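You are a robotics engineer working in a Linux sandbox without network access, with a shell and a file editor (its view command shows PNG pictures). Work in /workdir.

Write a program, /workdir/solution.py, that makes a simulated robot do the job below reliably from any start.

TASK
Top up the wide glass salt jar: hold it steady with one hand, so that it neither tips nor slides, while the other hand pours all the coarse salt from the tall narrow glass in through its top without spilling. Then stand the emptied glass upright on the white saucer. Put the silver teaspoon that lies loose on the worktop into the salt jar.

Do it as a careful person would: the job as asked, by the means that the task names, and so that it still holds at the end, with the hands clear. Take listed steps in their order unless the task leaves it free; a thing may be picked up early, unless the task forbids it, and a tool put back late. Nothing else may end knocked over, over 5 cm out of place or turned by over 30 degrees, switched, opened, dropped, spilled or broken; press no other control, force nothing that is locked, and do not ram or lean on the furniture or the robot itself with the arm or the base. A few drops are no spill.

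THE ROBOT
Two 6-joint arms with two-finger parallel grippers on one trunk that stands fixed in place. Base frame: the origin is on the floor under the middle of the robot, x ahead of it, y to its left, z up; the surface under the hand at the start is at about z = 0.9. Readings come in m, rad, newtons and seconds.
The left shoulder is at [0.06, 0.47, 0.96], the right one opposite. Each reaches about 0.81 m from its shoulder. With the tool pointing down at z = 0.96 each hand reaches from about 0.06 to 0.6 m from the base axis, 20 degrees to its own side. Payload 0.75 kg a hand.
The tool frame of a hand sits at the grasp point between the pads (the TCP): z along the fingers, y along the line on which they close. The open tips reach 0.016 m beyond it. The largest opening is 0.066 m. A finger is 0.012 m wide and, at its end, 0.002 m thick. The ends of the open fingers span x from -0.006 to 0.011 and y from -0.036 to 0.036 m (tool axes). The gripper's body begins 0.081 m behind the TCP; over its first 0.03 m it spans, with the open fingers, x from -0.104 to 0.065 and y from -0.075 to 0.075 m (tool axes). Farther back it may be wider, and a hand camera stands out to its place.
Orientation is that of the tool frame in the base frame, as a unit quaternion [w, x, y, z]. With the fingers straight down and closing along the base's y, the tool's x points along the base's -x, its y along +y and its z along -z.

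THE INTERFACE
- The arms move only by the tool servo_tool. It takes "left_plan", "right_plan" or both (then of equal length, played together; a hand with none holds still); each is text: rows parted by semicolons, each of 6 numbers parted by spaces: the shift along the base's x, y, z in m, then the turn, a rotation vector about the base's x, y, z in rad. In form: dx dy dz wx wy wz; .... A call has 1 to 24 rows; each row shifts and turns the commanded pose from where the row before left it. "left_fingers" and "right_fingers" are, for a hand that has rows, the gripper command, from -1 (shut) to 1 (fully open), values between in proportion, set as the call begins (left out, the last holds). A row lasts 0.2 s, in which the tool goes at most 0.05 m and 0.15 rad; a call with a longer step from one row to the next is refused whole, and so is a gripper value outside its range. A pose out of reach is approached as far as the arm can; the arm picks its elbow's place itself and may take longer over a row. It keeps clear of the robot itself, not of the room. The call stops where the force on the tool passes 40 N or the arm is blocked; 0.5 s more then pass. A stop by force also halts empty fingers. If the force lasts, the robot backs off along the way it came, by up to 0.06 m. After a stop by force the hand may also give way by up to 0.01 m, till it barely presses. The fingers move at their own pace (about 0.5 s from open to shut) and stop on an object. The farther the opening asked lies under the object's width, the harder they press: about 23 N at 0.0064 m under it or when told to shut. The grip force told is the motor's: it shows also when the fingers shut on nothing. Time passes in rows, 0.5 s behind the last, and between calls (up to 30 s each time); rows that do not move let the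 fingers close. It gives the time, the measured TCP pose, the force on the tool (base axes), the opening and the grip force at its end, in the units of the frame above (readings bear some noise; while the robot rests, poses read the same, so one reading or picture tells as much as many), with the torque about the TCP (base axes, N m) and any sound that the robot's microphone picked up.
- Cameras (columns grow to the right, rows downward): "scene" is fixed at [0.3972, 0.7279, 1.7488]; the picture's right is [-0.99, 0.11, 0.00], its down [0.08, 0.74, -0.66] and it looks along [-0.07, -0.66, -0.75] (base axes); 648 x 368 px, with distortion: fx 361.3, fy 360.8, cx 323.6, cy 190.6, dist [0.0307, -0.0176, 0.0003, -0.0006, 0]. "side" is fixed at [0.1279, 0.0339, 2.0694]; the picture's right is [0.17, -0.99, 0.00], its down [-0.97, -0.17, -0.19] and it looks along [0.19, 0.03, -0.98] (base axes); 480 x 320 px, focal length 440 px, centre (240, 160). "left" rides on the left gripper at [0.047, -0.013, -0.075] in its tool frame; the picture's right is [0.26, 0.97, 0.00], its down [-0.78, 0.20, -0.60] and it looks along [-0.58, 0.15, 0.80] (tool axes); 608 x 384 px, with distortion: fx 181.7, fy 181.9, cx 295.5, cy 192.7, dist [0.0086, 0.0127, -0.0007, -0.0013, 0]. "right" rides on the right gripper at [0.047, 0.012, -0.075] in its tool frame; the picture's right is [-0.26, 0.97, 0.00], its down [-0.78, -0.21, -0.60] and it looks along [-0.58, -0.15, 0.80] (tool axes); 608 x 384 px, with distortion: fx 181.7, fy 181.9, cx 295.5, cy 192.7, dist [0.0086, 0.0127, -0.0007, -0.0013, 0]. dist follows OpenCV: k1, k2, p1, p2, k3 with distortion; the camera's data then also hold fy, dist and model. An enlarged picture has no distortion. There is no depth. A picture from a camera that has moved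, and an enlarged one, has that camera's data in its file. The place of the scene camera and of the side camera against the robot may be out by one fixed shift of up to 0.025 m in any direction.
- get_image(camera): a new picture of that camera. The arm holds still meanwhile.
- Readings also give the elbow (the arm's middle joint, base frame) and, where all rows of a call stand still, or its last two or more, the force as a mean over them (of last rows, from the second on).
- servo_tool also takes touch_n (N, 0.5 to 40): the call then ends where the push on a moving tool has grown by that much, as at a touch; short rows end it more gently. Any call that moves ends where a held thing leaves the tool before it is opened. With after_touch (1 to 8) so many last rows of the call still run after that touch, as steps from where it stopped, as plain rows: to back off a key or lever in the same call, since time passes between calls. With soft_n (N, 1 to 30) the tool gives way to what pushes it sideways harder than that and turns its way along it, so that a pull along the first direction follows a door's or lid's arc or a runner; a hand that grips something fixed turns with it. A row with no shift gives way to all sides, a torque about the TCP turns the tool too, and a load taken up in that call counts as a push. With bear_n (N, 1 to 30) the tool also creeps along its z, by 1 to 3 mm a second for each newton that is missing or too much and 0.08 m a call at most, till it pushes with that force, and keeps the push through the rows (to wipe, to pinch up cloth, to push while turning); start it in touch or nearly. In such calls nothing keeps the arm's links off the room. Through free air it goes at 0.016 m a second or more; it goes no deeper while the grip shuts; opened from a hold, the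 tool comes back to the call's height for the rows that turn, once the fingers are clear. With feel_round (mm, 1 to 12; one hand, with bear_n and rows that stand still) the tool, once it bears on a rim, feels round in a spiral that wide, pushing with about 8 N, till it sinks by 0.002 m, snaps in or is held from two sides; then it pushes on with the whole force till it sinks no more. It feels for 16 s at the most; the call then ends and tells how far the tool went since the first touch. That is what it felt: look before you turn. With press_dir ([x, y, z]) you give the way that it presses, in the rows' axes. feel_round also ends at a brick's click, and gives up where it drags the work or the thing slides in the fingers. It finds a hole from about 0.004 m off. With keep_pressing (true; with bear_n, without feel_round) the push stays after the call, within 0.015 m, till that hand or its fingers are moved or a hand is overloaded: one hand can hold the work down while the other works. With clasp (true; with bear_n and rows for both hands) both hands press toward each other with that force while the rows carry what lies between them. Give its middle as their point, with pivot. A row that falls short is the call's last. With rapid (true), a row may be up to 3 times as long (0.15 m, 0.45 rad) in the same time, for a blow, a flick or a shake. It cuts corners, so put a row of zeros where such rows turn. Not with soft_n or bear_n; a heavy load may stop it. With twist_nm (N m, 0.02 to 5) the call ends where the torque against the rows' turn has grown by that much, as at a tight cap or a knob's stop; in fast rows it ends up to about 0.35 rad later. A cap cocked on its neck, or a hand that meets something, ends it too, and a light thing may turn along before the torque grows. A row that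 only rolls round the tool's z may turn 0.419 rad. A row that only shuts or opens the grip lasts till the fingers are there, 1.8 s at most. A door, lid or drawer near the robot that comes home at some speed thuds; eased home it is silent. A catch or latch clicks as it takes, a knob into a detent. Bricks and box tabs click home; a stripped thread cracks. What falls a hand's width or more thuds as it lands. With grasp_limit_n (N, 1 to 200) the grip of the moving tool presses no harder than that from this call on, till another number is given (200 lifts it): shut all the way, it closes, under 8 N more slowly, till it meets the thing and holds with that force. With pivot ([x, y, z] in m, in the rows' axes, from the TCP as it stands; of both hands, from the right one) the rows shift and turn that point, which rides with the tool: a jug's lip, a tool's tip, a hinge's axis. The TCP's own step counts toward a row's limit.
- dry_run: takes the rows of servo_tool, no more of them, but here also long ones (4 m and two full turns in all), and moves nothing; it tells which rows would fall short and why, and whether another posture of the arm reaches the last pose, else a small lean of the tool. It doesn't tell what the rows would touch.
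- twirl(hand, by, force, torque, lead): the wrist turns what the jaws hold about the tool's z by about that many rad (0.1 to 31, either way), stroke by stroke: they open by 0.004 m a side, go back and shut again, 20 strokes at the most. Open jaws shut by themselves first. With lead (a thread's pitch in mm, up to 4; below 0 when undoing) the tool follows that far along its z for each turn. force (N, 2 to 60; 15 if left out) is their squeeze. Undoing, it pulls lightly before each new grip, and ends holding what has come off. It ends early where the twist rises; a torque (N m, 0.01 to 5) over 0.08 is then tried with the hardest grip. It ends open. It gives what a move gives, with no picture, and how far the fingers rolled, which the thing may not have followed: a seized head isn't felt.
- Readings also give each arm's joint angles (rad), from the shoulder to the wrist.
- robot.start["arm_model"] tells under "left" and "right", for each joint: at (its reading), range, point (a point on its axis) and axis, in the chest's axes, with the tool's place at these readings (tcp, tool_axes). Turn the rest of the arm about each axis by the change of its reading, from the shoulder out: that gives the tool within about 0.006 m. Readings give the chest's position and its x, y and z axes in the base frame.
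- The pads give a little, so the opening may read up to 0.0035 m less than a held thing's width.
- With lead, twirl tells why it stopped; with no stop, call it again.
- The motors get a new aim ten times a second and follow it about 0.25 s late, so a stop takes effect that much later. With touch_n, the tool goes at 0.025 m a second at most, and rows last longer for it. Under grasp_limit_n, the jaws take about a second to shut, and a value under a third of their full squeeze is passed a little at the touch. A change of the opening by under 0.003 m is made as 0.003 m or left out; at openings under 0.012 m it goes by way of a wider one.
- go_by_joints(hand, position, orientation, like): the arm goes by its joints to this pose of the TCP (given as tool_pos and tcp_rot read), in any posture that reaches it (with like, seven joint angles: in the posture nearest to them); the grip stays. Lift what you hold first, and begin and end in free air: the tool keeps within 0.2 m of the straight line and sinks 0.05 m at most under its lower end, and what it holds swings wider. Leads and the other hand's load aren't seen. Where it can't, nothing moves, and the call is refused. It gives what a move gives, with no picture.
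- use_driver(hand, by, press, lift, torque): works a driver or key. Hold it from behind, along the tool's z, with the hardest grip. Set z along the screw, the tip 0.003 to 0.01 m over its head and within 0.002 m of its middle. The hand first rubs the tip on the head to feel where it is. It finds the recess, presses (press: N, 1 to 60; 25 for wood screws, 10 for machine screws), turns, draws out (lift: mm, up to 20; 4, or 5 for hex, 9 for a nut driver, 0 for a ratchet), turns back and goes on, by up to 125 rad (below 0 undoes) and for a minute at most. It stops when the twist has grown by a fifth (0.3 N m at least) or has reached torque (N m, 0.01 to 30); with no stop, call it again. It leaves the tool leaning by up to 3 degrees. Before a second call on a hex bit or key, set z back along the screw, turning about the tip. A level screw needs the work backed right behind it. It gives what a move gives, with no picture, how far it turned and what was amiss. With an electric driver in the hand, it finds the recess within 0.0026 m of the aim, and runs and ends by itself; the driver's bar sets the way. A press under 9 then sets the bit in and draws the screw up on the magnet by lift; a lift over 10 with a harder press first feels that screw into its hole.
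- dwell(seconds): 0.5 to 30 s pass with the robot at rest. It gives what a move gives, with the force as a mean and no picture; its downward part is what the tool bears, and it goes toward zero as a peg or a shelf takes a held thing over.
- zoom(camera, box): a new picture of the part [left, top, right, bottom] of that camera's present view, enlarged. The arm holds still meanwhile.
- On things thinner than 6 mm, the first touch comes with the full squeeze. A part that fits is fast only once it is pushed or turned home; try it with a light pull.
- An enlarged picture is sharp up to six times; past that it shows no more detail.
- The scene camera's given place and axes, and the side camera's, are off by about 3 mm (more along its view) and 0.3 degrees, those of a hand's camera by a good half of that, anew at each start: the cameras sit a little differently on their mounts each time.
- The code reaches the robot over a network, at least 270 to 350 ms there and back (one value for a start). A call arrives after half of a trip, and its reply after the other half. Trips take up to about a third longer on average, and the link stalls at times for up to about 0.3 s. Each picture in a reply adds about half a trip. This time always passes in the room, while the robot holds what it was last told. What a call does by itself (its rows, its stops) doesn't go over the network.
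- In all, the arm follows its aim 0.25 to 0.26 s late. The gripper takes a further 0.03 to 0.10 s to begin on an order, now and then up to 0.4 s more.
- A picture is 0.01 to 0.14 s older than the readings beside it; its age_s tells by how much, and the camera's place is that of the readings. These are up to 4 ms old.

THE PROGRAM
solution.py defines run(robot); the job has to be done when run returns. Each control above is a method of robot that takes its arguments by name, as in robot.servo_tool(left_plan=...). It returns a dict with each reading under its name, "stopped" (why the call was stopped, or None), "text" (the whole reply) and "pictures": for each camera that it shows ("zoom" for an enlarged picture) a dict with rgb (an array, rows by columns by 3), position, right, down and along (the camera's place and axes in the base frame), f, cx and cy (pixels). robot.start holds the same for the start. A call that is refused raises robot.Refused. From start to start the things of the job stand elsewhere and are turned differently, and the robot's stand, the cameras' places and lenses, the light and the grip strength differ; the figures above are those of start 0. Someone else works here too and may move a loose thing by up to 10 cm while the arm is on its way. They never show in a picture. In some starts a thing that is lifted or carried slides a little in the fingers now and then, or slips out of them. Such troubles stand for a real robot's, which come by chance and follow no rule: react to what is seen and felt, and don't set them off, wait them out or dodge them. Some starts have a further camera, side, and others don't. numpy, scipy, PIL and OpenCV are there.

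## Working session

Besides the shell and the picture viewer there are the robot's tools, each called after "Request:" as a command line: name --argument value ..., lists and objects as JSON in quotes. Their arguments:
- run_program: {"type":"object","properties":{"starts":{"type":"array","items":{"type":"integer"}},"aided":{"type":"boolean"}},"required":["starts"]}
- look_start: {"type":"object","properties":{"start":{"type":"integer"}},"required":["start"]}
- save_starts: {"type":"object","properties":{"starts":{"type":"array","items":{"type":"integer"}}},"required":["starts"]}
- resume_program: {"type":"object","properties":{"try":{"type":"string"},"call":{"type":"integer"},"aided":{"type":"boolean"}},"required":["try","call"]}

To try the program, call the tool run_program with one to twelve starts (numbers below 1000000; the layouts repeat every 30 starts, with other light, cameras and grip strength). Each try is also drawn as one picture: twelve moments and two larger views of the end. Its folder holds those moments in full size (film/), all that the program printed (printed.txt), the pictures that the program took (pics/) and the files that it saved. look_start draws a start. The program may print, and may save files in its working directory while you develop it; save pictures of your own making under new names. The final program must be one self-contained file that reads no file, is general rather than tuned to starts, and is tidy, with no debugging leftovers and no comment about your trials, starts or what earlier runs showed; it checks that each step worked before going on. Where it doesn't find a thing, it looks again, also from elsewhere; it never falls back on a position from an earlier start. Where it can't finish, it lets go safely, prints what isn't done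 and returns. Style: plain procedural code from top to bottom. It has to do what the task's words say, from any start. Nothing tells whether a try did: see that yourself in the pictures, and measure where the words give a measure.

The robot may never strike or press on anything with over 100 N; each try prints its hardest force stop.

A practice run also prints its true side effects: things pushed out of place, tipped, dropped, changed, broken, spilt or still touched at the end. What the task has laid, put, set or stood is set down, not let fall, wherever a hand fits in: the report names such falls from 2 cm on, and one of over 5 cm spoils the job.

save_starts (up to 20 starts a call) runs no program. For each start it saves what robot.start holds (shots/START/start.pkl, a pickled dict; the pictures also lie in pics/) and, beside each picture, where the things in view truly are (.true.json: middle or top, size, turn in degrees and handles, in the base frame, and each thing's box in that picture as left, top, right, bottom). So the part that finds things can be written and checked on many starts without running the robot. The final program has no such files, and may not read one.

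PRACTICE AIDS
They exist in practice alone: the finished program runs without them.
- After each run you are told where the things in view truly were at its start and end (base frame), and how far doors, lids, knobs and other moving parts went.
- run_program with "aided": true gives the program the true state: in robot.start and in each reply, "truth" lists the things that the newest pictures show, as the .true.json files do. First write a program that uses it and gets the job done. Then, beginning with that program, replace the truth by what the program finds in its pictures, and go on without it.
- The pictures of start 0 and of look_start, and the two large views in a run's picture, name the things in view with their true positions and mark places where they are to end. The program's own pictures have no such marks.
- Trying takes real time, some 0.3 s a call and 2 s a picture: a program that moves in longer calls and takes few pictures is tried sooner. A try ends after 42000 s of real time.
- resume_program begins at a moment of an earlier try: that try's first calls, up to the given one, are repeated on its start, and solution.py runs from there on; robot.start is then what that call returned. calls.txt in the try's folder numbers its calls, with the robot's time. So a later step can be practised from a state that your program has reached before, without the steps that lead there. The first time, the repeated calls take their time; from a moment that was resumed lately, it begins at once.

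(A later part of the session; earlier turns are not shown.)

Request:
run_program --starts '[224,225,226,227,228,229,230,231,232,233,234,235]'

```text
start 224: the program ran to its end; ended at 620 s after 269 calls; force stops 0; side effects: none; picture: runs/046_start224/film.png
truly, at the start (base frame, m): salt jar middle [0.517, -0.008, 0.959], turned 179.0 degrees; beer glass middle [0.563, -0.164, 0.963], turned 40.0 degrees; saucer middle [0.389, -0.205, 0.907], turned 139.0 degrees; long teaspoon middle [0.581, 0.244, 0.904], turned -14.0 degrees; washer start button middle [0.25, 0.434, 0.776], slid to -0.0 (shut 0.0, open 0.002); washer spin speed button middle [0.25, 0.528, 0.776], slid to -0.0 (shut 0.0, open 0.002); washer extra rinse button middle [0.25, 0.562, 0.776], slid to -0.0 (shut 0.0, open 0.002); washer temperature button middle [0.25, 0.596, 0.776], slid to -0.0 (shut 0.0, open 0.002); saucepan middle [0.501, -0.752, 0.967], turned 75.0 degrees; washer programme dial middle [0.242, 0.691, 0.793], turned to 0.0 degrees (shut 0.0, open 270.0)
truly, at the end (base frame, m): salt jar middle [0.516, -0.006, 0.959], turned 178.0 degrees; beer glass middle [0.39, -0.202, 0.969], turned 61.0 degrees; saucer middle [0.389, -0.205, 0.907], turned 139.0 degrees; long teaspoon middle [0.523, -0.014, 0.978], turned 108.0 degrees; dishwasher half load button middle [0.288, -0.211, 0.783], slid to -0.0 (shut 0.0, open 0.002); dishwasher delay button middle [0.288, -0.174, 0.783], slid to -0.0 (shut 0.0, open 0.002); dishwasher power button middle [0.288, 0.163, 0.783], slid to -0.0 (shut 0.0, open 0.002); dishwasher intensive button middle [0.288, 0.055, 0.783], slid to -0.0 (shut 0.0, open 0.002); dishwasher quick button middle [0.288, 0.023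, 0.783], slid to -0.0 (shut 0.0, open 0.002)
truly, parts that move: washer start button slides from 0 (shut) to 2 (open) mm: -0 at the start, -0 to -0 on the way, -0 at the end; washer spin speed button slides from 0 (shut) to 2 (open) mm: -0 at the start, -0 to -0 on the way, -0 at the end; washer extra rinse button slides from 0 (shut) to 2 (open) mm: -0 at the start, -0 to -0 on the way, -0 at the end; washer temperature button slides from 0 (shut) to 2 (open) mm: -0 at the start, -0 to -0 on the way, -0 at the end; washer programme dial turns from 0 (shut) to 270 (open) degrees: 0 at the start, 0 to 0 on the way, 0 at the end; tongs arm turns from 0 (shut) to 18 (open) degrees: 0.2 at the start, 0.2 to 0.2 on the way, 0.2 at the end; dishwasher auto button slides from 0 (shut) to 2 (open) mm: -0 at the start, -0 to -0 on the way, -0 at the end; dishwasher intensive button slides from 0 (shut) to 2 (open) mm: -0 at the start, -0 to -0 on the way, -0 at the end
Done: the salt is in the jar, the glass on the saucer and the teaspoon in the jar.

start 225: the program ran to its end; ended at 501 s after 209 calls; force stops 0; side effects: none; picture: runs/046_start225/film.png
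truly, at the start (base frame, m): salt jar middle [0.487, 0.003, 0.959], turned 95.0 degrees; beer glass middle [0.462, -0.193, 0.963], turned 106.0 degrees; saucer middle [0.392, -0.311, 0.907], turned -179.0 degrees; long teaspoon middle [0.307, 0.337, 0.904], turned -46.0 degrees; washer programme dial middle [0.192, 0.641, 0.793], turned to 0.0 degrees (shut 0.0, open 270.0); slotted turner middle [0.635, -0.475, 0.951], turned -49.0 degrees; saucepan middle [0.451, -0.802, 0.967], turned 75.0 degrees
truly, at the end (base frame, m): salt jar middle [0.487, 0.004, 0.959], turned 95.0 degrees; beer glass middle [0.395, -0.312, 0.969], turned 75.0 degrees; saucer middle [0.392, -0.311, 0.907], turned -179.0 degrees; long teaspoon middle [0.491, 0.004, 0.971], turned 121.0 degrees; dishwasher delay button middle [0.238, -0.224, 0.783], slid to -0.0 (shut 0.0, open 0.002); dishwasher power button middle [0.238, 0.113, 0.783], slid to -0.0 (shut 0.0, open 0.002); dishwasher eco button middle [0.238, 0.069, 0.783], slid to -0.0 (shut 0.0, open 0.002); dishwasher auto button middle [0.238, 0.037, 0.783], slid to -0.0 (shut 0.0, open 0.002); dishwasher quick button middle [0.238, -0.027, 0.783], slid to -0.0 (shut 0.0, open 0.002); dishwasher intensive button middle [0.238, 0.005, 0.783], slid to -0.0 (shut 0.0, open 0.002)
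truly, parts that move: washer programme dial turns from 0 (shut) to 270 (open) degrees: 0 at the start, 0 to 0 on the way, 0 at the end; tongs arm turns from 0 (shut) to 18 (open) degrees: 0.2 at the start, 0.2 to 0.2 on the way, 0.2 at the end; washer start button slides from 0 (shut) to 2 (open) mm: -0 at the start, -0 to -0 on the way, -0 at the end; washer spin speed button slides from 0 (shut) to 2 (open) mm: -0 at the start, -0 to -0 on the way, -0 at the end; washer extra rinse button slides from 0 (shut) to 2 (open) mm: -0 at the start, -0 to -0 on the way, -0 at the end; washer temperature button slides from 0 (shut) to 2 (open) mm: -0 at the start, -0 to -0 on the way, -0 at the end; tongs lock ring slides from 0 (shut) to 6 (open) mm: 0 at the start, 0 to 0 on the way, 0 at the end; dishwasher delay button slides from 0 (shut) to 2 (open) mm: -0 at the start, -0 to -0 on the way, -0 at the end
Done: the salt is in the jar, the glass on the saucer and the teaspoon in the jar.

start 226: the program ran to its end; ended at 492 s after 210 calls; force stops 0; side effects: none; picture: runs/046_start226/film.png
truly, at the start (base frame, m): salt jar middle [0.433, 0.051, 0.959], turned -80.0 degrees; beer glass middle [0.582, -0.211, 0.963], turned 89.0 degrees; saucer middle [0.45, -0.208, 0.907], turned -8.0 degrees; long teaspoon middle [0.366, 0.196, 0.904], turned -32.0 degrees; dishwasher start button middle [0.238, -0.359, 0.783], slid to -0.0 (shut 0.0, open 0.002); washer programme dial middle [0.192, 0.641, 0.793], turned to 0.0 degrees (shut 0.0, open 270.0); slotted turner middle [0.635, -0.475, 0.951], turned -49.0 degrees; dishwasher half load button middle [0.238, -0.261, 0.783], slid to -0.0 (shut 0.0, open 0.002); saucepan middle [0.451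, -0.802, 0.967], turned 75.0 degrees
truly, at the end (base frame, m): salt jar middle [0.434, 0.051, 0.959], turned -80.0 degrees; beer glass middle [0.452, -0.208, 0.969], turned 96.0 degrees; saucer middle [0.45, -0.208, 0.907], turned -8.0 degrees; long teaspoon middle [0.441, 0.049, 0.975], turned 92.0 degrees; dishwasher delay button middle [0.238, -0.224, 0.783], slid to -0.0 (shut 0.0, open 0.002); dishwasher half load button middle [0.238, -0.261, 0.783], slid to -0.0 (shut 0.0, open 0.002); dishwasher power button middle [0.238, 0.113, 0.783], slid to -0.0 (shut 0.0, open 0.002); dishwasher eco button middle [0.238, 0.069, 0.783], slid to -0.0 (shut 0.0, open 0.002); dishwasher start button middle [0.238, -0.359, 0.783], slid to -0.0 (shut 0.0, open 0.002); dishwasher auto button middle [0.238, 0.037, 0.783], slid to -0.0 (shut 0.0, open 0.002); dishwasher quick button middle [0.238, -0.027, 0.783], slid to -0.0 (shut 0.0, open 0.002); dishwasher intensive button middle [0.238, 0.005, 0.783], slid to -0.0 (shut 0.0, open 0.002)
truly, parts that move: dishwasher start button slides from 0 (shut) to 2 (open) mm: -0 at the start, -0 to -0 on the way, -0 at the end; washer programme dial turns from 0 (shut) to 270 (open) degrees: 0 at the start, 0 to 0 on the way, 0 at the end; dishwasher half load button slides from 0 (shut) to 2 (open) mm: -0 at the start, -0 to -0 on the way, -0 at the end; dishwasher eco button slides from 0 (shut) to 2 (open) mm: -0 at the start, -0 to -0 on the way, -0 at the end; dishwasher power button slides from 0 (shut) to 2 (open) mm: -0 at the start, -0 to -0 on the way, -0 at the end; dishwasher auto button slides from 0 (shut) to 2 (open) mm: -0 at the start, -0 to -0 on the way, -0 at the end; dishwasher intensive button slides from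 0 (shut) to 2 (open) mm: -0 at the start, -0 to -0 on the way, -0 at the end; dishwasher quick button slides from 0 (shut) to 2 (open) mm: -0 at the start, -0 to -0 on the way, -0 at the end
Done: the salt is in the jar, the glass on the saucer and the teaspoon in the jar.

start 227: the program ran to its end; ended at 518 s after 223 calls; force stops 0; side effects: none; picture: runs/046_start227/film.png
truly, at the start (base frame, m): salt jar middle [0.39, 0.001, 0.959], turned 25.0 degrees; beer glass middle [0.656, -0.241, 0.963], turned 132.0 degrees; saucer middle [0.457, -0.388, 0.907], turned 71.0 degrees; long teaspoon middle [0.371, 0.208, 0.904], turned 54.0 degrees; washer extra rinse button middle [0.25, 0.462, 0.776], slid to -0.0 (shut 0.0, open 0.002); washer temperature button middle [0.25, 0.496, 0.776], slid to -0.0 (shut 0.0, open 0.002); washer spin speed button middle [0.25, 0.428, 0.776], slid to -0.0 (shut 0.0, open 0.002); washer programme dial middle [0.242, 0.59, 0.793], turned to 0.0 degrees (shut 0.0, open 270.0); washer start button middle [0.25, 0.333, 0.776], slid to -0.0 (shut 0.0, open 0.002)
truly, at the end (base frame, m): salt jar middle [0.39, 0.0, 0.959], turned 27.0 degrees; beer glass middle [0.458, -0.388, 0.969], turned 104.0 degrees; saucer middle [0.457, -0.388, 0.907], turned 71.0 degrees; long teaspoon middle [0.392, -0.001, 0.963], turned 84.0 degrees; dishwasher power button middle [0.288, 0.063, 0.783], slid to -0.0 (shut 0.0, open 0.002); dishwasher quick button middle [0.288, -0.077, 0.783], slid to -0.0 (shut 0.0, open 0.002); dishwasher intensive button middle [0.288, -0.045, 0.783], slid to -0.0 (shut 0.0, open 0.002); dishwasher eco button middle [0.288, 0.019, 0.783], slid to -0.0 (shut 0.0, open 0.002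); dishwasher auto button middle [0.288, -0.013, 0.783], slid to -0.0 (shut 0.0, open 0.002)
truly, parts that move: washer extra rinse button slides from 0 (shut) to 2 (open) mm: -0 at the start, -0 to -0 on the way, -0 at the end; washer temperature button slides from 0 (shut) to 2 (open) mm: -0 at the start, -0 to -0 on the way, -0 at the end; washer spin speed button slides from 0 (shut) to 2 (open) mm: -0 at the start, -0 to -0 on the way, -0 at the end; washer programme dial turns from 0 (shut) to 270 (open) degrees: 0 at the start, 0 to 0 on the way, 0 at the end; washer start button slides from 0 (shut) to 2 (open) mm: -0 at the start, -0 to -0 on the way, -0 at the end; dishwasher power button slides from 0 (shut) to 2 (open) mm: -0 at the start, -0 to -0 on the way, -0 at the end; dishwasher eco button slides from 0 (shut) to 2 (open) mm: -0 at the start, -0 to -0 on the way, -0 at the end; dishwasher auto button slides from 0 (shut) to 2 (open) mm: -0 at the start, -0 to -0 on the way, -0 at the end
Done: the salt is in the jar, the glass on the saucer and the teaspoon in the jar.

start 228: the program ran to its end; ended at 477 s after 202 calls; force stops 0; side effects: none; picture: runs/046_start228/film.png
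truly, at the start (base frame, m): salt jar middle [0.481, -0.024, 0.959], turned 30.0 degrees; beer glass middle [0.488, -0.211, 0.963], turned 52.0 degrees; saucer middle [0.335, -0.305, 0.907], turned 89.0 degrees; long teaspoon middle [0.462, 0.225, 0.904], turned 73.0 degrees; washer programme dial middle [0.192, 0.641, 0.793], turned to 0.0 degrees (shut 0.0, open 270.0); slotted turner middle [0.635, -0.475, 0.951], turned -49.0 degrees; dishwasher half load button middle [0.238, -0.261, 0.783], slid to -0.0 (shut 0.0, open 0.002); saucepan middle [0.451, -0.802, 0.967], turned 75.0 degrees
truly, at the end (base frame, m): salt jar middle [0.484, -0.027, 0.959], turned 33.0 degrees; beer glass middle [0.336, -0.306, 0.969], turned 24.0 degrees; saucer middle [0.335, -0.305, 0.907], turned 89.0 degrees; long teaspoon middle [0.492, -0.023, 0.973], turned 111.0 degrees; dishwasher delay button middle [0.238, -0.224, 0.783], slid to -0.0 (shut 0.0, open 0.002); dishwasher power button middle [0.238, 0.113, 0.783], slid to -0.0 (shut 0.0, open 0.002); dishwasher eco button middle [0.238, 0.069, 0.783], slid to -0.0 (shut 0.0, open 0.002); dishwasher auto button middle [0.238, 0.037, 0.783], slid to -0.0 (shut 0.0, open 0.002); dishwasher quick button middle [0.238, -0.027, 0.783], slid to -0.0 (shut 0.0, open 0.002); dishwasher intensive button middle [0.238, 0.005, 0.783], slid to -0.0 (shut 0.0, open 0.002)
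truly, parts that move: washer programme dial turns from 0 (shut) to 270 (open) degrees: 0 at the start, 0 to 0 on the way, 0 at the end; dishwasher half load button slides from 0 (shut) to 2 (open) mm: -0 at the start, -0 to -0 on the way, -0 at the end; dishwasher eco button slides from 0 (shut) to 2 (open) mm: -0 at the start, -0 to -0 on the way, -0 at the end; dishwasher power button slides from 0 (shut) to 2 (open) mm: -0 at the start, -0 to -0 on the way, -0 at the end; dishwasher auto button slides from 0 (shut) to 2 (open) mm: -0 at the start, -0 to -0 on the way, -0 at the end; dishwasher intensive button slides from 0 (shut) to 2 (open) mm: -0 at the start, -0 to -0 on the way, -0 at the end; dishwasher quick button slides from 0 (shut) to 2 (open) mm: -0 at the start, -0 to -0 on the way, -0 at the end; dishwasher delay button slides from 0 (shut) to 2 (open) mm: -0 at the start, -0 to -0 on the way, -0 at the end
Done: the salt is in the jar, the glass on the saucer and the teaspoon in the jar.

start 229: the program ran to its end; ended at 502 s after 214 calls; force stops 0; side effects: none; picture: runs/046_start229/film.png
truly, at the start (base frame, m): salt jar middle [0.534, -0.089, 0.959], turned 86.0 degrees; beer glass middle [0.547, -0.208, 0.963], turned 1.0 degrees; saucer middle [0.355, -0.179, 0.907], turned -2.0 degrees; long teaspoon middle [0.323, 0.219, 0.904], turned 106.0 degrees; dishwasher start button middle [0.288, -0.409, 0.783], slid to -0.0 (shut 0.0, open 0.002); washer extra rinse button middle [0.25, 0.462, 0.776], slid to -0.0 (shut 0.0, open 0.002); washer temperature button middle [0.25, 0.496, 0.776], slid to -0.0 (shut 0.0, open 0.002); washer spin speed button middle [0.25, 0.428, 0.776], slid to -0.0 (shut 0.0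, open 0.002); washer programme dial middle [0.242, 0.59, 0.793], turned to 0.0 degrees (shut 0.0, open 270.0); washer start button middle [0.25, 0.333, 0.776], slid to -0.0 (shut 0.0, open 0.002)
truly, at the end (base frame, m): salt jar middle [0.539, -0.094, 0.959], turned 94.0 degrees; beer glass middle [0.357, -0.177, 0.969], turned 105.0 degrees; saucer middle [0.355, -0.179, 0.907], turned -2.0 degrees; long teaspoon middle [0.543, -0.093, 0.969], turned 149.0 degrees; dishwasher delay button middle [0.288, -0.274, 0.783], slid to -0.0 (shut 0.0, open 0.002); dishwasher half load button middle [0.288, -0.311, 0.783], slid to -0.0 (shut 0.0, open 0.002); dishwasher quick button middle [0.288, -0.077, 0.783], slid to -0.0 (shut 0.0, open 0.002); dishwasher power button middle [0.288, 0.063, 0.783], slid to -0.0 (shut 0.0, open 0.002); dishwasher intensive button middle [0.288, -0.045, 0.783], slid to -0.0 (shut 0.0, open 0.002); dishwasher eco button middle [0.288, 0.019, 0.783], slid to -0.0 (shut 0.0, open 0.002); dishwasher start button middle [0.288, -0.409, 0.783], slid to -0.0 (shut 0.0, open 0.002); dishwasher auto button middle [0.288, -0.013, 0.783], slid to -0.0 (shut 0.0, open 0.002)
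truly, parts that move: dishwasher start button slides from 0 (shut) to 2 (open) mm: -0 at the start, -0 to -0 on the way, -0 at the end; washer extra rinse button slides from 0 (shut) to 2 (open) mm: -0 at the start, -0 to -0 on the way, -0 at the end; washer temperature button slides from 0 (shut) to 2 (open) mm: -0 at the start, -0 to -0 on the way, -0 at the end; washer spin speed button slides from 0 (shut) to 2 (open) mm: -0 at the start, -0 to -0 on the way, -0 at the end; washer programme dial turns from 0 (shut) to 270 (open) degrees: 0 at the start, 0 to 0 on the way, 0 at the end; washer start button slides from 0 (shut) to 2 (open) mm: -0 at the start, -0 to -0 on the way, -0 at the end; dishwasher power button slides from 0 (shut) to 2 (open) mm: -0 at the start, -0 to -0 on the way, -0 at the end; dishwasher eco button slides from 0 (shut) to 2 (open) mm: -0 at the start, -0 to -0 on the way, -0 at the end
Done: the salt is in the jar, the glass on the saucer and the teaspoon in the jar.

start 230: the program ran to its end; ended at 668 s after 265 calls; force stops 0; side effects: none; picture: runs/046_start230/film.png
truly, at the start (base frame, m): salt jar middle [0.389, 0.175, 0.959], turned -33.0 degrees; beer glass middle [0.472, -0.084, 0.963], turned -27.0 degrees; saucer middle [0.317, -0.139, 0.907], turned -158.0 degrees; long teaspoon middle [0.532, 0.287, 0.904], turned -92.0 degrees; oven function knob middle [0.262, -0.573, 0.8], turned to 0.0 degrees (shut 0.0, open 180.0); oven temperature knob middle [0.262, -0.643, 0.8], turned to 0.0 degrees (shut 0.0, open 275.0); saucepan middle [0.451, -0.752, 0.967], turned 75.0 degrees; dishwasher start button middle [0.238, -0.309, 0.783], slid to -0.0 (shut 0.0, open 0.002); slotted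 turner middle [0.635, -0.425, 0.951], turned -49.0 degrees; washer programme dial middle [0.192, 0.691, 0.793], turned to 0.0 degrees (shut 0.0, open 270.0); front left ring knob middle [0.262, -0.723, 0.8], turned to 0.0 degrees (shut 0.0, open 240.0)
truly, at the end (base frame, m): salt jar middle [0.389, 0.174, 0.959], turned -32.0 degrees; beer glass middle [0.32, -0.14, 0.969], turned -41.0 degrees; saucer middle [0.317, -0.139, 0.907], turned -158.0 degrees; long teaspoon middle [0.396, 0.169, 0.976], turned -143.0 degrees; dishwasher half load button middle [0.238, -0.211, 0.783], slid to -0.0 (shut 0.0, open 0.002); dishwasher power button middle [0.238, 0.163, 0.783], slid to -0.0 (shut 0.0, open 0.002); dishwasher delay button middle [0.238, -0.174, 0.783], slid to -0.0 (shut 0.0, open 0.002); dishwasher eco button middle [0.238, 0.119, 0.783], slid to -0.0 (shut 0.0, open 0.002); dishwasher start button middle [0.238, -0.309, 0.783], slid to -0.0 (shut 0.0, open 0.002); dishwasher auto button middle [0.238, 0.087, 0.783], slid to -0.0 (shut 0.0, open 0.002); dishwasher intensive button middle [0.238, 0.055, 0.783], slid to -0.0 (shut 0.0, open 0.002); dishwasher quick button middle [0.238, 0.023, 0.783], slid to -0.0 (shut 0.0, open 0.002)
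truly, parts that move: oven function knob turns from 0 (shut) to 180 (open) degrees: 0 at the start, 0 to 0 on the way, 0 at the end; oven temperature knob turns from 0 (shut) to 275 (open) degrees: 0 at the start, 0 to 0 on the way, 0 at the end; dishwasher start button slides from 0 (shut) to 2 (open) mm: -0 at the start, -0 to -0 on the way, -0 at the end; washer programme dial turns from 0 (shut) to 270 (open) degrees: 0 at the start, 0 to 0 on the way, 0 at the end; front left ring knob turns from 0 (shut) to 240 (open) degrees: 0 at the start, 0 to 0 on the way, 0 at the end; tongs arm turns from 0 (shut) to 18 (open) degrees: 0.2 at the start, 0.2 to 0.2 on the way, 0.2 at the end; dishwasher auto button slides from 0 (shut) to 2 (open) mm: -0 at the start, -0 to -0 on the way, -0 at the end; dishwasher intensive button slides from 0 (shut) to 2 (open) mm: -0 at the start, -0 to -0 on the way, -0 at the end
Done: the salt is in the jar, the glass on the saucer and the teaspoon in the jar.

start 231: the program ran to its end; ended at 448 s after 195 calls; force stops 0; side effects: none; picture: runs/046_start231/film.png
truly, at the start (base frame, m): salt jar middle [0.415, 0.022, 0.959], turned -88.0 degrees; beer glass middle [0.382, -0.097, 0.963], turned -106.0 degrees; saucer middle [0.41, -0.374, 0.907], turned -13.0 degrees; long teaspoon middle [0.418, 0.179, 0.904], turned 154.0 degrees; washer programme dial middle [0.192, 0.641, 0.793], turned to 0.0 degrees (shut 0.0, open 270.0); slotted turner middle [0.635, -0.475, 0.951], turned -49.0 degrees; saucepan middle [0.451, -0.802, 0.967], turned 75.0 degrees
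truly, at the end (base frame, m): salt jar middle [0.416, 0.023, 0.959], turned -88.0 degrees; beer glass middle [0.413, -0.374, 0.969], turned -166.0 degrees; saucer middle [0.41, -0.374, 0.907], turned -13.0 degrees; long teaspoon middle [0.417, 0.024, 0.978], turned 107.0 degrees; dishwasher delay button middle [0.238, -0.224, 0.783], slid to -0.0 (shut 0.0, open 0.002); dishwasher power button middle [0.238, 0.113, 0.783], slid to -0.0 (shut 0.0, open 0.002); dishwasher eco button middle [0.238, 0.069, 0.783], slid to -0.0 (shut 0.0, open 0.002); dishwasher auto button middle [0.238, 0.037, 0.783], slid to -0.0 (shut 0.0, open 0.002); dishwasher quick button middle [0.238, -0.027, 0.783], slid to -0.0 (shut 0.0, open 0.002); dishwasher intensive button middle [0.238, 0.005, 0.783], slid to -0.0 (shut 0.0, open 0.002)
truly, parts that move: washer programme dial turns from 0 (shut) to 270 (open) degrees: 0 at the start, 0 to 0 on the way, 0 at the end; dishwasher eco button slides from 0 (shut) to 2 (open) mm: -0 at the start, -0 to -0 on the way, -0 at the end; dishwasher power button slides from 0 (shut) to 2 (open) mm: -0 at the start, -0 to -0 on the way, -0 at the end; dishwasher auto button slides from 0 (shut) to 2 (open) mm: -0 at the start, -0 to -0 on the way, -0 at the end; dishwasher intensive button slides from 0 (shut) to 2 (open) mm: -0 at the start, -0 to -0 on the way, -0 at the end; dishwasher quick button slides from 0 (shut) to 2 (open) mm: -0 at the start, -0 to -0 on the way, -0 at the end; tongs arm turns from 0 (shut) to 18 (open) degrees: 0.2 at the start, 0.2 to 0.2 on the way, 0.2 at the end; washer start button slides from 0 (shut) to 2 (open) mm: -0 at the start, -0 to -0 on the way, -0 at the end
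Done: the salt is in the jar, the glass on the saucer and the teaspoon in the jar.

start 232: the program ran to its end; ended at 491 s after 205 calls; force stops 0; side effects: none; picture: runs/046_start232/film.png
truly, at the start (base frame, m): salt jar middle [0.496, 0.042, 0.959], turned 94.0 degrees; beer glass middle [0.536, -0.183, 0.963], turned -58.0 degrees; saucer middle [0.37, -0.267, 0.907], turned -90.0 degrees; long teaspoon middle [0.462, 0.244, 0.904], turned 56.0 degrees; washer spin speed button middle [0.25, 0.478, 0.776], slid to -0.0 (shut 0.0, open 0.002); washer extra rinse button middle [0.25, 0.512, 0.776], slid to -0.0 (shut 0.0, open 0.002); washer temperature button middle [0.25, 0.546, 0.776], slid to -0.0 (shut 0.0, open 0.002); washer start button middle [0.25, 0.384, 0.776], slid to -0.0 (shut 0.0, open 0.002); washer programme dial middle [0.242, 0.641, 0.793], turned to 0.0 degrees (shut 0.0, open 270.0)
truly, at the end (base frame, m): salt jar middle [0.495, 0.043, 0.959], turned 93.0 degrees; beer glass middle [0.373, -0.269, 0.969], turned -71.0 degrees; saucer middle [0.37, -0.267, 0.907], turned -90.0 degrees; long teaspoon middle [0.496, 0.046, 0.977], turned 161.0 degrees; dishwasher delay button middle [0.288, -0.224, 0.783], slid to -0.0 (shut 0.0, open 0.002); dishwasher half load button middle [0.288, -0.261, 0.783], slid to -0.0 (shut 0.0, open 0.002); dishwasher eco button middle [0.288, 0.069, 0.783], slid to -0.0 (shut 0.0, open 0.002); dishwasher auto button middle [0.288, 0.037, 0.783], slid to -0.0 (shut 0.0, open 0.002); dishwasher quick button middle [0.288, -0.027, 0.783], slid to -0.0 (shut 0.0, open 0.002); dishwasher intensive button middle [0.288, 0.005, 0.783], slid to -0.0 (shut 0.0, open 0.002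)
truly, parts that move: washer spin speed button slides from 0 (shut) to 2 (open) mm: -0 at the start, -0 to -0 on the way, -0 at the end; washer extra rinse button slides from 0 (shut) to 2 (open) mm: -0 at the start, -0 to -0 on the way, -0 at the end; washer temperature button slides from 0 (shut) to 2 (open) mm: -0 at the start, -0 to -0 on the way, -0 at the end; washer start button slides from 0 (shut) to 2 (open) mm: -0 at the start, -0 to -0 on the way, -0 at the end; washer programme dial turns from 0 (shut) to 270 (open) degrees: 0 at the start, 0 to 0 on the way, 0 at the end; dishwasher eco button slides from 0 (shut) to 2 (open) mm: -0 at the start, -0 to -0 on the way, -0 at the end; dishwasher auto button slides from 0 (shut) to 2 (open) mm: -0 at the start, -0 to -0 on the way, -0 at the end; dishwasher power button slides from 0 (shut) to 2 (open) mm: -0 at the start, -0 to -0 on the way, -0 at the end
Done: the salt is in the jar, the glass on the saucer and the teaspoon in the jar.

start 233: the program ran to its end; ended at 479 s after 202 calls; force stops 0; side effects: none; picture: runs/046_start233/film.png
truly, at the start (base frame, m): salt jar middle [0.42, -0.076, 0.959], turned 104.0 degrees; beer glass middle [0.578, -0.144, 0.963], turned 134.0 degrees; saucer middle [0.361, -0.272, 0.907], turned -19.0 degrees; long teaspoon middle [0.462, 0.237, 0.904], turned 9.0 degrees; washer start button middle [0.2, 0.384, 0.776], slid to -0.0 (shut 0.0, open 0.002); washer programme dial middle [0.192, 0.641, 0.793], turned to 0.0 degrees (shut 0.0, open 270.0); slotted turner middle [0.635, -0.475, 0.951], turned -49.0 degrees; saucepan middle [0.451, -0.802, 0.967], turned 75.0 degrees
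truly, at the end (base frame, m): salt jar middle [0.418, -0.083, 0.959], turned 111.0 degrees; beer glass middle [0.364, -0.271, 0.969], turned 44.0 degrees; saucer middle [0.361, -0.272, 0.907], turned -19.0 degrees; long teaspoon middle [0.421, -0.08, 0.971], turned 132.0 degrees; dishwasher delay button middle [0.238, -0.224, 0.783], slid to -0.0 (shut 0.0, open 0.002); dishwasher power button middle [0.238, 0.113, 0.783], slid to -0.0 (shut 0.0, open 0.002); dishwasher eco button middle [0.238, 0.069, 0.783], slid to -0.0 (shut 0.0, open 0.002); washer start button middle [0.2, 0.384, 0.776], slid to -0.0 (shut 0.0, open 0.002); dishwasher auto button middle [0.238, 0.037, 0.783], slid to -0.0 (shut 0.0, open 0.002); dishwasher quick button middle [0.238, -0.027, 0.783], slid to -0.0 (shut 0.0, open 0.002); dishwasher intensive button middle [0.238, 0.005, 0.783], slid to -0.0 (shut 0.0, open 0.002)
truly, parts that move: washer start button slides from 0 (shut) to 2 (open) mm: -0 at the start, -0 to -0 on the way, -0 at the end; washer programme dial turns from 0 (shut) to 270 (open) degrees: 0 at the start, 0 to 0 on the way, 0 at the end; dishwasher eco button slides from 0 (shut) to 2 (open) mm: -0 at the start, -0 to -0 on the way, -0 at the end; dishwasher power button slides from 0 (shut) to 2 (open) mm: -0 at the start, -0 to -0 on the way, -0 at the end; dishwasher auto button slides from 0 (shut) to 2 (open) mm: -0 at the start, -0 to -0 on the way, -0 at the end; dishwasher intensive button slides from 0 (shut) to 2 (open) mm: -0 at the start, -0 to -0 on the way, -0 at the end; dishwasher quick button slides from 0 (shut) to 2 (open) mm: -0 at the start, -0 to -0 on the way, -0 at the end; dishwasher delay button slides from 0 (shut) to 2 (open) mm: -0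 at the start, -0 to -0 on the way, -0 at the end
Done: the salt is in the jar, the glass on the saucer and the teaspoon in the jar.

start 234: the program ran to its end; ended at 499 s after 206 calls; force stops 0; side effects: none; picture: runs/046_start234/film.png
truly, at the start (base frame, m): salt jar middle [0.494, 0.055, 0.959], turned -59.0 degrees; beer glass middle [0.596, -0.246, 0.963], turned -131.0 degrees; saucer middle [0.339, -0.338, 0.907], turned 113.0 degrees; long teaspoon middle [0.387, 0.262, 0.904], turned 52.0 degrees; washer extra rinse button middle [0.25, 0.462, 0.776], slid to -0.0 (shut 0.0, open 0.002); washer temperature button middle [0.25, 0.496, 0.776], slid to -0.0 (shut 0.0, open 0.002); washer spin speed button middle [0.25, 0.428, 0.776], slid to -0.0 (shut 0.0, open 0.002); washer programme dial middle [0.242, 0.59, 0.793], turned to 0.0 degrees (shut 0.0, open 270.0); washer start button middle [0.25, 0.333, 0.776], slid to -0.0 (shut 0.0, open 0.002)
truly, at the end (base frame, m): salt jar middle [0.493, 0.054, 0.959], turned -57.0 degrees; beer glass middle [0.339, -0.335, 0.969], turned -161.0 degrees; saucer middle [0.339, -0.338, 0.907], turned 113.0 degrees; long teaspoon middle [0.5, 0.054, 0.982], turned 134.0 degrees; dishwasher quick button middle [0.288, -0.077, 0.783], slid to -0.0 (shut 0.0, open 0.002); dishwasher power button middle [0.288, 0.063, 0.783], slid to -0.0 (shut 0.0, open 0.002); dishwasher intensive button middle [0.288, -0.045, 0.783], slid to -0.0 (shut 0.0, open 0.002); dishwasher eco button middle [0.288, 0.019, 0.783], slid to -0.0 (shut 0.0, open 0.002); dishwasher auto button middle [0.288, -0.013, 0.783], slid to -0.0 (shut 0.0, open 0.002)
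truly, parts that move: washer extra rinse button slides from 0 (shut) to 2 (open) mm: -0 at the start, -0 to -0 on the way, -0 at the end; washer temperature button slides from 0 (shut) to 2 (open) mm: -0 at the start, -0 to -0 on the way, -0 at the end; washer spin speed button slides from 0 (shut) to 2 (open) mm: -0 at the start, -0 to -0 on the way, -0 at the end; washer programme dial turns from 0 (shut) to 270 (open) degrees: 0 at the start, 0 to 0 on the way, 0 at the end; washer start button slides from 0 (shut) to 2 (open) mm: -0 at the start, -0 to -0 on the way, -0 at the end; dishwasher power button slides from 0 (shut) to 2 (open) mm: -0 at the start, -0 to -0 on the way, -0 at the end; dishwasher eco button slides from 0 (shut) to 2 (open) mm: -0 at the start, -0 to -0 on the way, -0 at the end; dishwasher auto button slides from 0 (shut) to 2 (open) mm: -0 at the start, -0 to -0 on the way, -0 at the end
Done: the salt is in the jar, the glass on the saucer and the teaspoon in the jar.

start 235: the program ran to its end; ended at 485 s after 203 calls; force stops 0; side effects: none; picture: runs/046_start235/film.png
truly, at the start (base frame, m): salt jar middle [0.388, 0.067, 0.959], turned -142.0 degrees; beer glass middle [0.514, -0.168, 0.963], turned 5.0 degrees; saucer middle [0.315, -0.156, 0.907], turned -169.0 degrees; long teaspoon middle [0.465, 0.267, 0.904], turned 67.0 degrees; washer programme dial middle [0.192, 0.641, 0.793], turned to 0.0 degrees (shut 0.0, open 270.0); slotted turner middle [0.635, -0.475, 0.951], turned -49.0 degrees; saucepan middle [0.451, -0.802, 0.967], turned 75.0 degrees
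truly, at the end (base frame, m): salt jar middle [0.388, 0.066, 0.959], turned -141.0 degrees; beer glass middle [0.318, -0.156, 0.969], turned 10.0 degrees; saucer middle [0.315, -0.156, 0.907], turned -169.0 degrees; long teaspoon middle [0.393, 0.063, 0.982], turned 177.0 degrees; dishwasher delay button middle [0.238, -0.224, 0.783], slid to -0.0 (shut 0.0, open 0.002); dishwasher power button middle [0.238, 0.113, 0.783], slid to -0.0 (shut 0.0, open 0.002); dishwasher eco button middle [0.238, 0.069, 0.783], slid to -0.0 (shut 0.0, open 0.002); dishwasher auto button middle [0.238, 0.037, 0.783], slid to -0.0 (shut 0.0, open 0.002); dishwasher quick button middle [0.238, -0.027, 0.783], slid to -0.0 (shut 0.0, open 0.002); dishwasher intensive button middle [0.238, 0.005, 0.783], slid to -0.0 (shut 0.0, open 0.002)
truly, parts that move: washer programme dial turns from 0 (shut) to 270 (open) degrees: 0 at the start, 0 to 0 on the way, 0 at the end; tongs arm turns from 0 (shut) to 18 (open) degrees: 0.2 at the start, 0.2 to 0.2 on the way, 0.2 at the end; washer start button slides from 0 (shut) to 2 (open) mm: -0 at the start, -0 to -0 on the way, -0 at the end; washer spin speed button slides from 0 (shut) to 2 (open) mm: -0 at the start, -0 to -0 on the way, -0 at the end; washer extra rinse button slides from 0 (shut) to 2 (open) mm: -0 at the start, -0 to -0 on the way, -0 at the end; washer temperature button slides from 0 (shut) to 2 (open) mm: -0 at the start, -0 to -0 on the way, -0 at the end; dishwasher power button slides from 0 (shut) to 2 (open) mm: -0 at the start, -0 to -0 on the way, -0 at the end; dishwasher start button slides from 0 (shut) to 2 (open) mm: -0 at the start, -0 to -0 on the way, -0 at the end
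Done: the salt is in the jar, the glass on the saucer and the teaspoon in the jar.
```

```bash
cd /workdir && python3 dev/endv.py 046_start224 046_start225 046_start226 046_start227 046_start228 046_start229 && cp v/m2.png v/fin_a.png && python3 dev/endv.py 046_start230 046_start231 046_start232 046_start233 046_start234 046_start235 && cp v/m2.png v/fin_b.png; for s in 224 225 226 227 228 229 230 231 232 233 234 235; do echo "== $s"; awk '{printf "%s", substr($4,1,1)}' runs/046_start$s/calls.txt; echo; cat runs/046_start$s/printed.txt; done
```

```text
== 224
ssgsgssgssgssgsgsgsgsgssgssgssssgsgssgssgssgsgsgsgsgssgssgsszzzzzzssgzzsgssgssssgzzssgssssssgssgsgsgsgsgsgsgsgsgssgsgsgsgssssssgzzsgsgsgsgggzzssssssssssssssggzzssgsssgzzsgssssssssssssssgsgsgsgssgssgsssgsgsgsgssgssgsszzzzzzssgzzssgsssssssssssssssggzzsssssssssgzzszzzzdzz
Done: the salt is in the jar, the glass on the saucer and the teaspoon in the jar.
== 225
ssgsgssgssgssgsgsgsgsgssgssgssssgsgssgssgssgsgsgsgsgssgssgsszzzzzzsssgzzsgsssgssssgzzssgssssssgsgsgsgsgsgsgsgsgssgsgsgsgssssssgzzsgsgsgsgsgsgsgggzzsssssssssssggzzssgsssssgzzsgssssssssssssggzzsssssssgzzszzzzdzz
Done: the salt is in the jar, the glass on the saucer and the teaspoon in the jar.
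== 226
ssgsgssgssgssgsgsgsgsgssgssgssssgsgssgssgssgsgsgsgsgssgssgsszzzzzzsssgzzsgsssgssssgzzssgsssgsgsgsgsgsgsgsgsgsgssgsgsgsgssssssgzzsgsgsgsgsgggzzssssssssssssssggzzssgssssgzzsgssssssssssssggzzsssssssssssgzzszzzzdzz
Done: the salt is in the jar, the glass on the saucer and the teaspoon in the jar.
== 227
ssgsgssgssgssgsgsgsgsgssgssgssssgsgssgssgssgsgsgsgsgssgssgsszzzzzzsssgzzsgssgssssgzzsssgsssgsgsgsgsgsgsgsgsgsgsgssgsgsgsgssssssgzzsgsgsgsgsgsgsgggzzsssssssssssssggzzssgssssgzzsggzzsssgzzssgsssssssssssggzzssssssssgzzszzzzdzz
Done: the salt is in the jar, the glass on the saucer and the teaspoon in the jar.
== 228
ssgsgssgssgssgsgsgsgsgssgssgssssgsgssgssgssgsgsgsgsgssgssgsszzzzzzsssgzzsgssgssssgzzsgsssgsgsgsgsgsgsgsgsgssgsgsgsgssssssgzzsgsgsgsgsgsgggzzsssssssssssssggzzssgssssgzzssgsssssssssssggzzssssssgzzszzzzdzz
Done: the salt is in the jar, the glass on the saucer and the teaspoon in the jar.
== 229
ssgsgssgssgssgsgsgsgsgssgssgssssgsgssgssgssgsgsgsgsgssgssgsszzzzzzsssgzzsgssgssssgzzssssgssssssgsgsgsgsgsgsgsgsgsgsgsgsgsgsgsgssgsgsgsgssssssgzzsgsgggzzsssssssssssssggzzssgssssgzzsgsssssssssssggzzsssssssgzzszzzzdzz
Done: the salt is in the jar, the glass on the saucer and the teaspoon in the jar.
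== 230
ssgsgssgssgssgsgsgsgsgssgssgssssgsgssgssgssgsgsgsgsgssgssgsszzzzzzssgzzsgssgssssgzzsgsssgsgsgsgsgsgsgsgsgsgssgsgsgsgssssssgzzsgsgsgsgsgsgggzzssssssssssssssggzzssgssssgzzsgsssssssssssssssgsgsgsgssgssgsssgsgsgsgssgssgsszzzzzzsssgzzssgsssssssssssggzzsssssssgzzszzzzdzz
Done: the salt is in the jar, the glass on the saucer and the teaspoon in the jar.
== 231
ssgsgssgssgssgsgsgsgsgssgssgssssgsgssgssgssgsgsgsgsgssgssgsszzzzzzssgzzsgssgssssgzzsgsssgsgsgsgsgsgssgsgsgsgssssssgzzsgsgsgsgsgsgggzzssssssssssssggzzssgssssgzzsgsssssssssssggzzssssssssgzzszzzzdzz
Done: the salt is in the jar, the glass on the saucer and the teaspoon in the jar.
== 232
ssgsgssgssgssgsgsgsgsgssgssgssssgsgssgssgssgsgsgsgsgssgssgsszzzzzzsssgzzsgssgssssgzzssgssssgsgsgsgsgsgsgsgsgssgsgsgsgssssssgzzsgsgsgsgsgsgsgggzzsssssssssssggzzssgssssgzzsgssssssssssssggzzsssssssgzzszzzzdzz
Done: the salt is in the jar, the glass on the saucer and the teaspoon in the jar.
== 233
ssgsgssgssgssgsgsgsgsgssgssgssssgsgssgssgssgsgsgsgsgssgssgsszzzzzzssgzzsgssgssssgzzsgssssgsgsgsgsgsgsgsgsgsgsgsgssgsgsgsgssssssgzzsgsgsgsgggzzssssssssssssggzzssgssssgzzsgssssssssssssggzzsssssgzzszzzzdzz
Done: the salt is in the jar, the glass on the saucer and the teaspoon in the jar.
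== 234
ssgsgssgssgssgsgsgsgsgssgssgssssgsgssgssgssgsgsgsgsgssgssgsszzzzzzsssgzzsgssgssssgzzssgsssgsgsgsgsgsgsgsgsgsgssgsgsgsgssssssgzzsgsgsgsgsgsgsgsgggzzsssssssssssggzzssgssssgzzsgsssssssssssggzzssssssgzzszzzzdzz
Done: the salt is in the jar, the glass on the saucer and the teaspoon in the jar.
== 235
ssgsgssgssgssgsgsgsgsgssgssgssssgsgssgssgssgsgsgsgsgssgssgsszzzzzzsssgzzsgssgssssgzzsgsssgsgsgsgsgsgsgsgsgssgsgsgsgssssssgzzsgsgsgsgsgggzzsssssssssssssggzzssgsssssgzzsgssssssssssssggzzssssssssgzzszzzzdzz
Done: the salt is in the jar, the glass on the saucer and the teaspoon in the jar.
```

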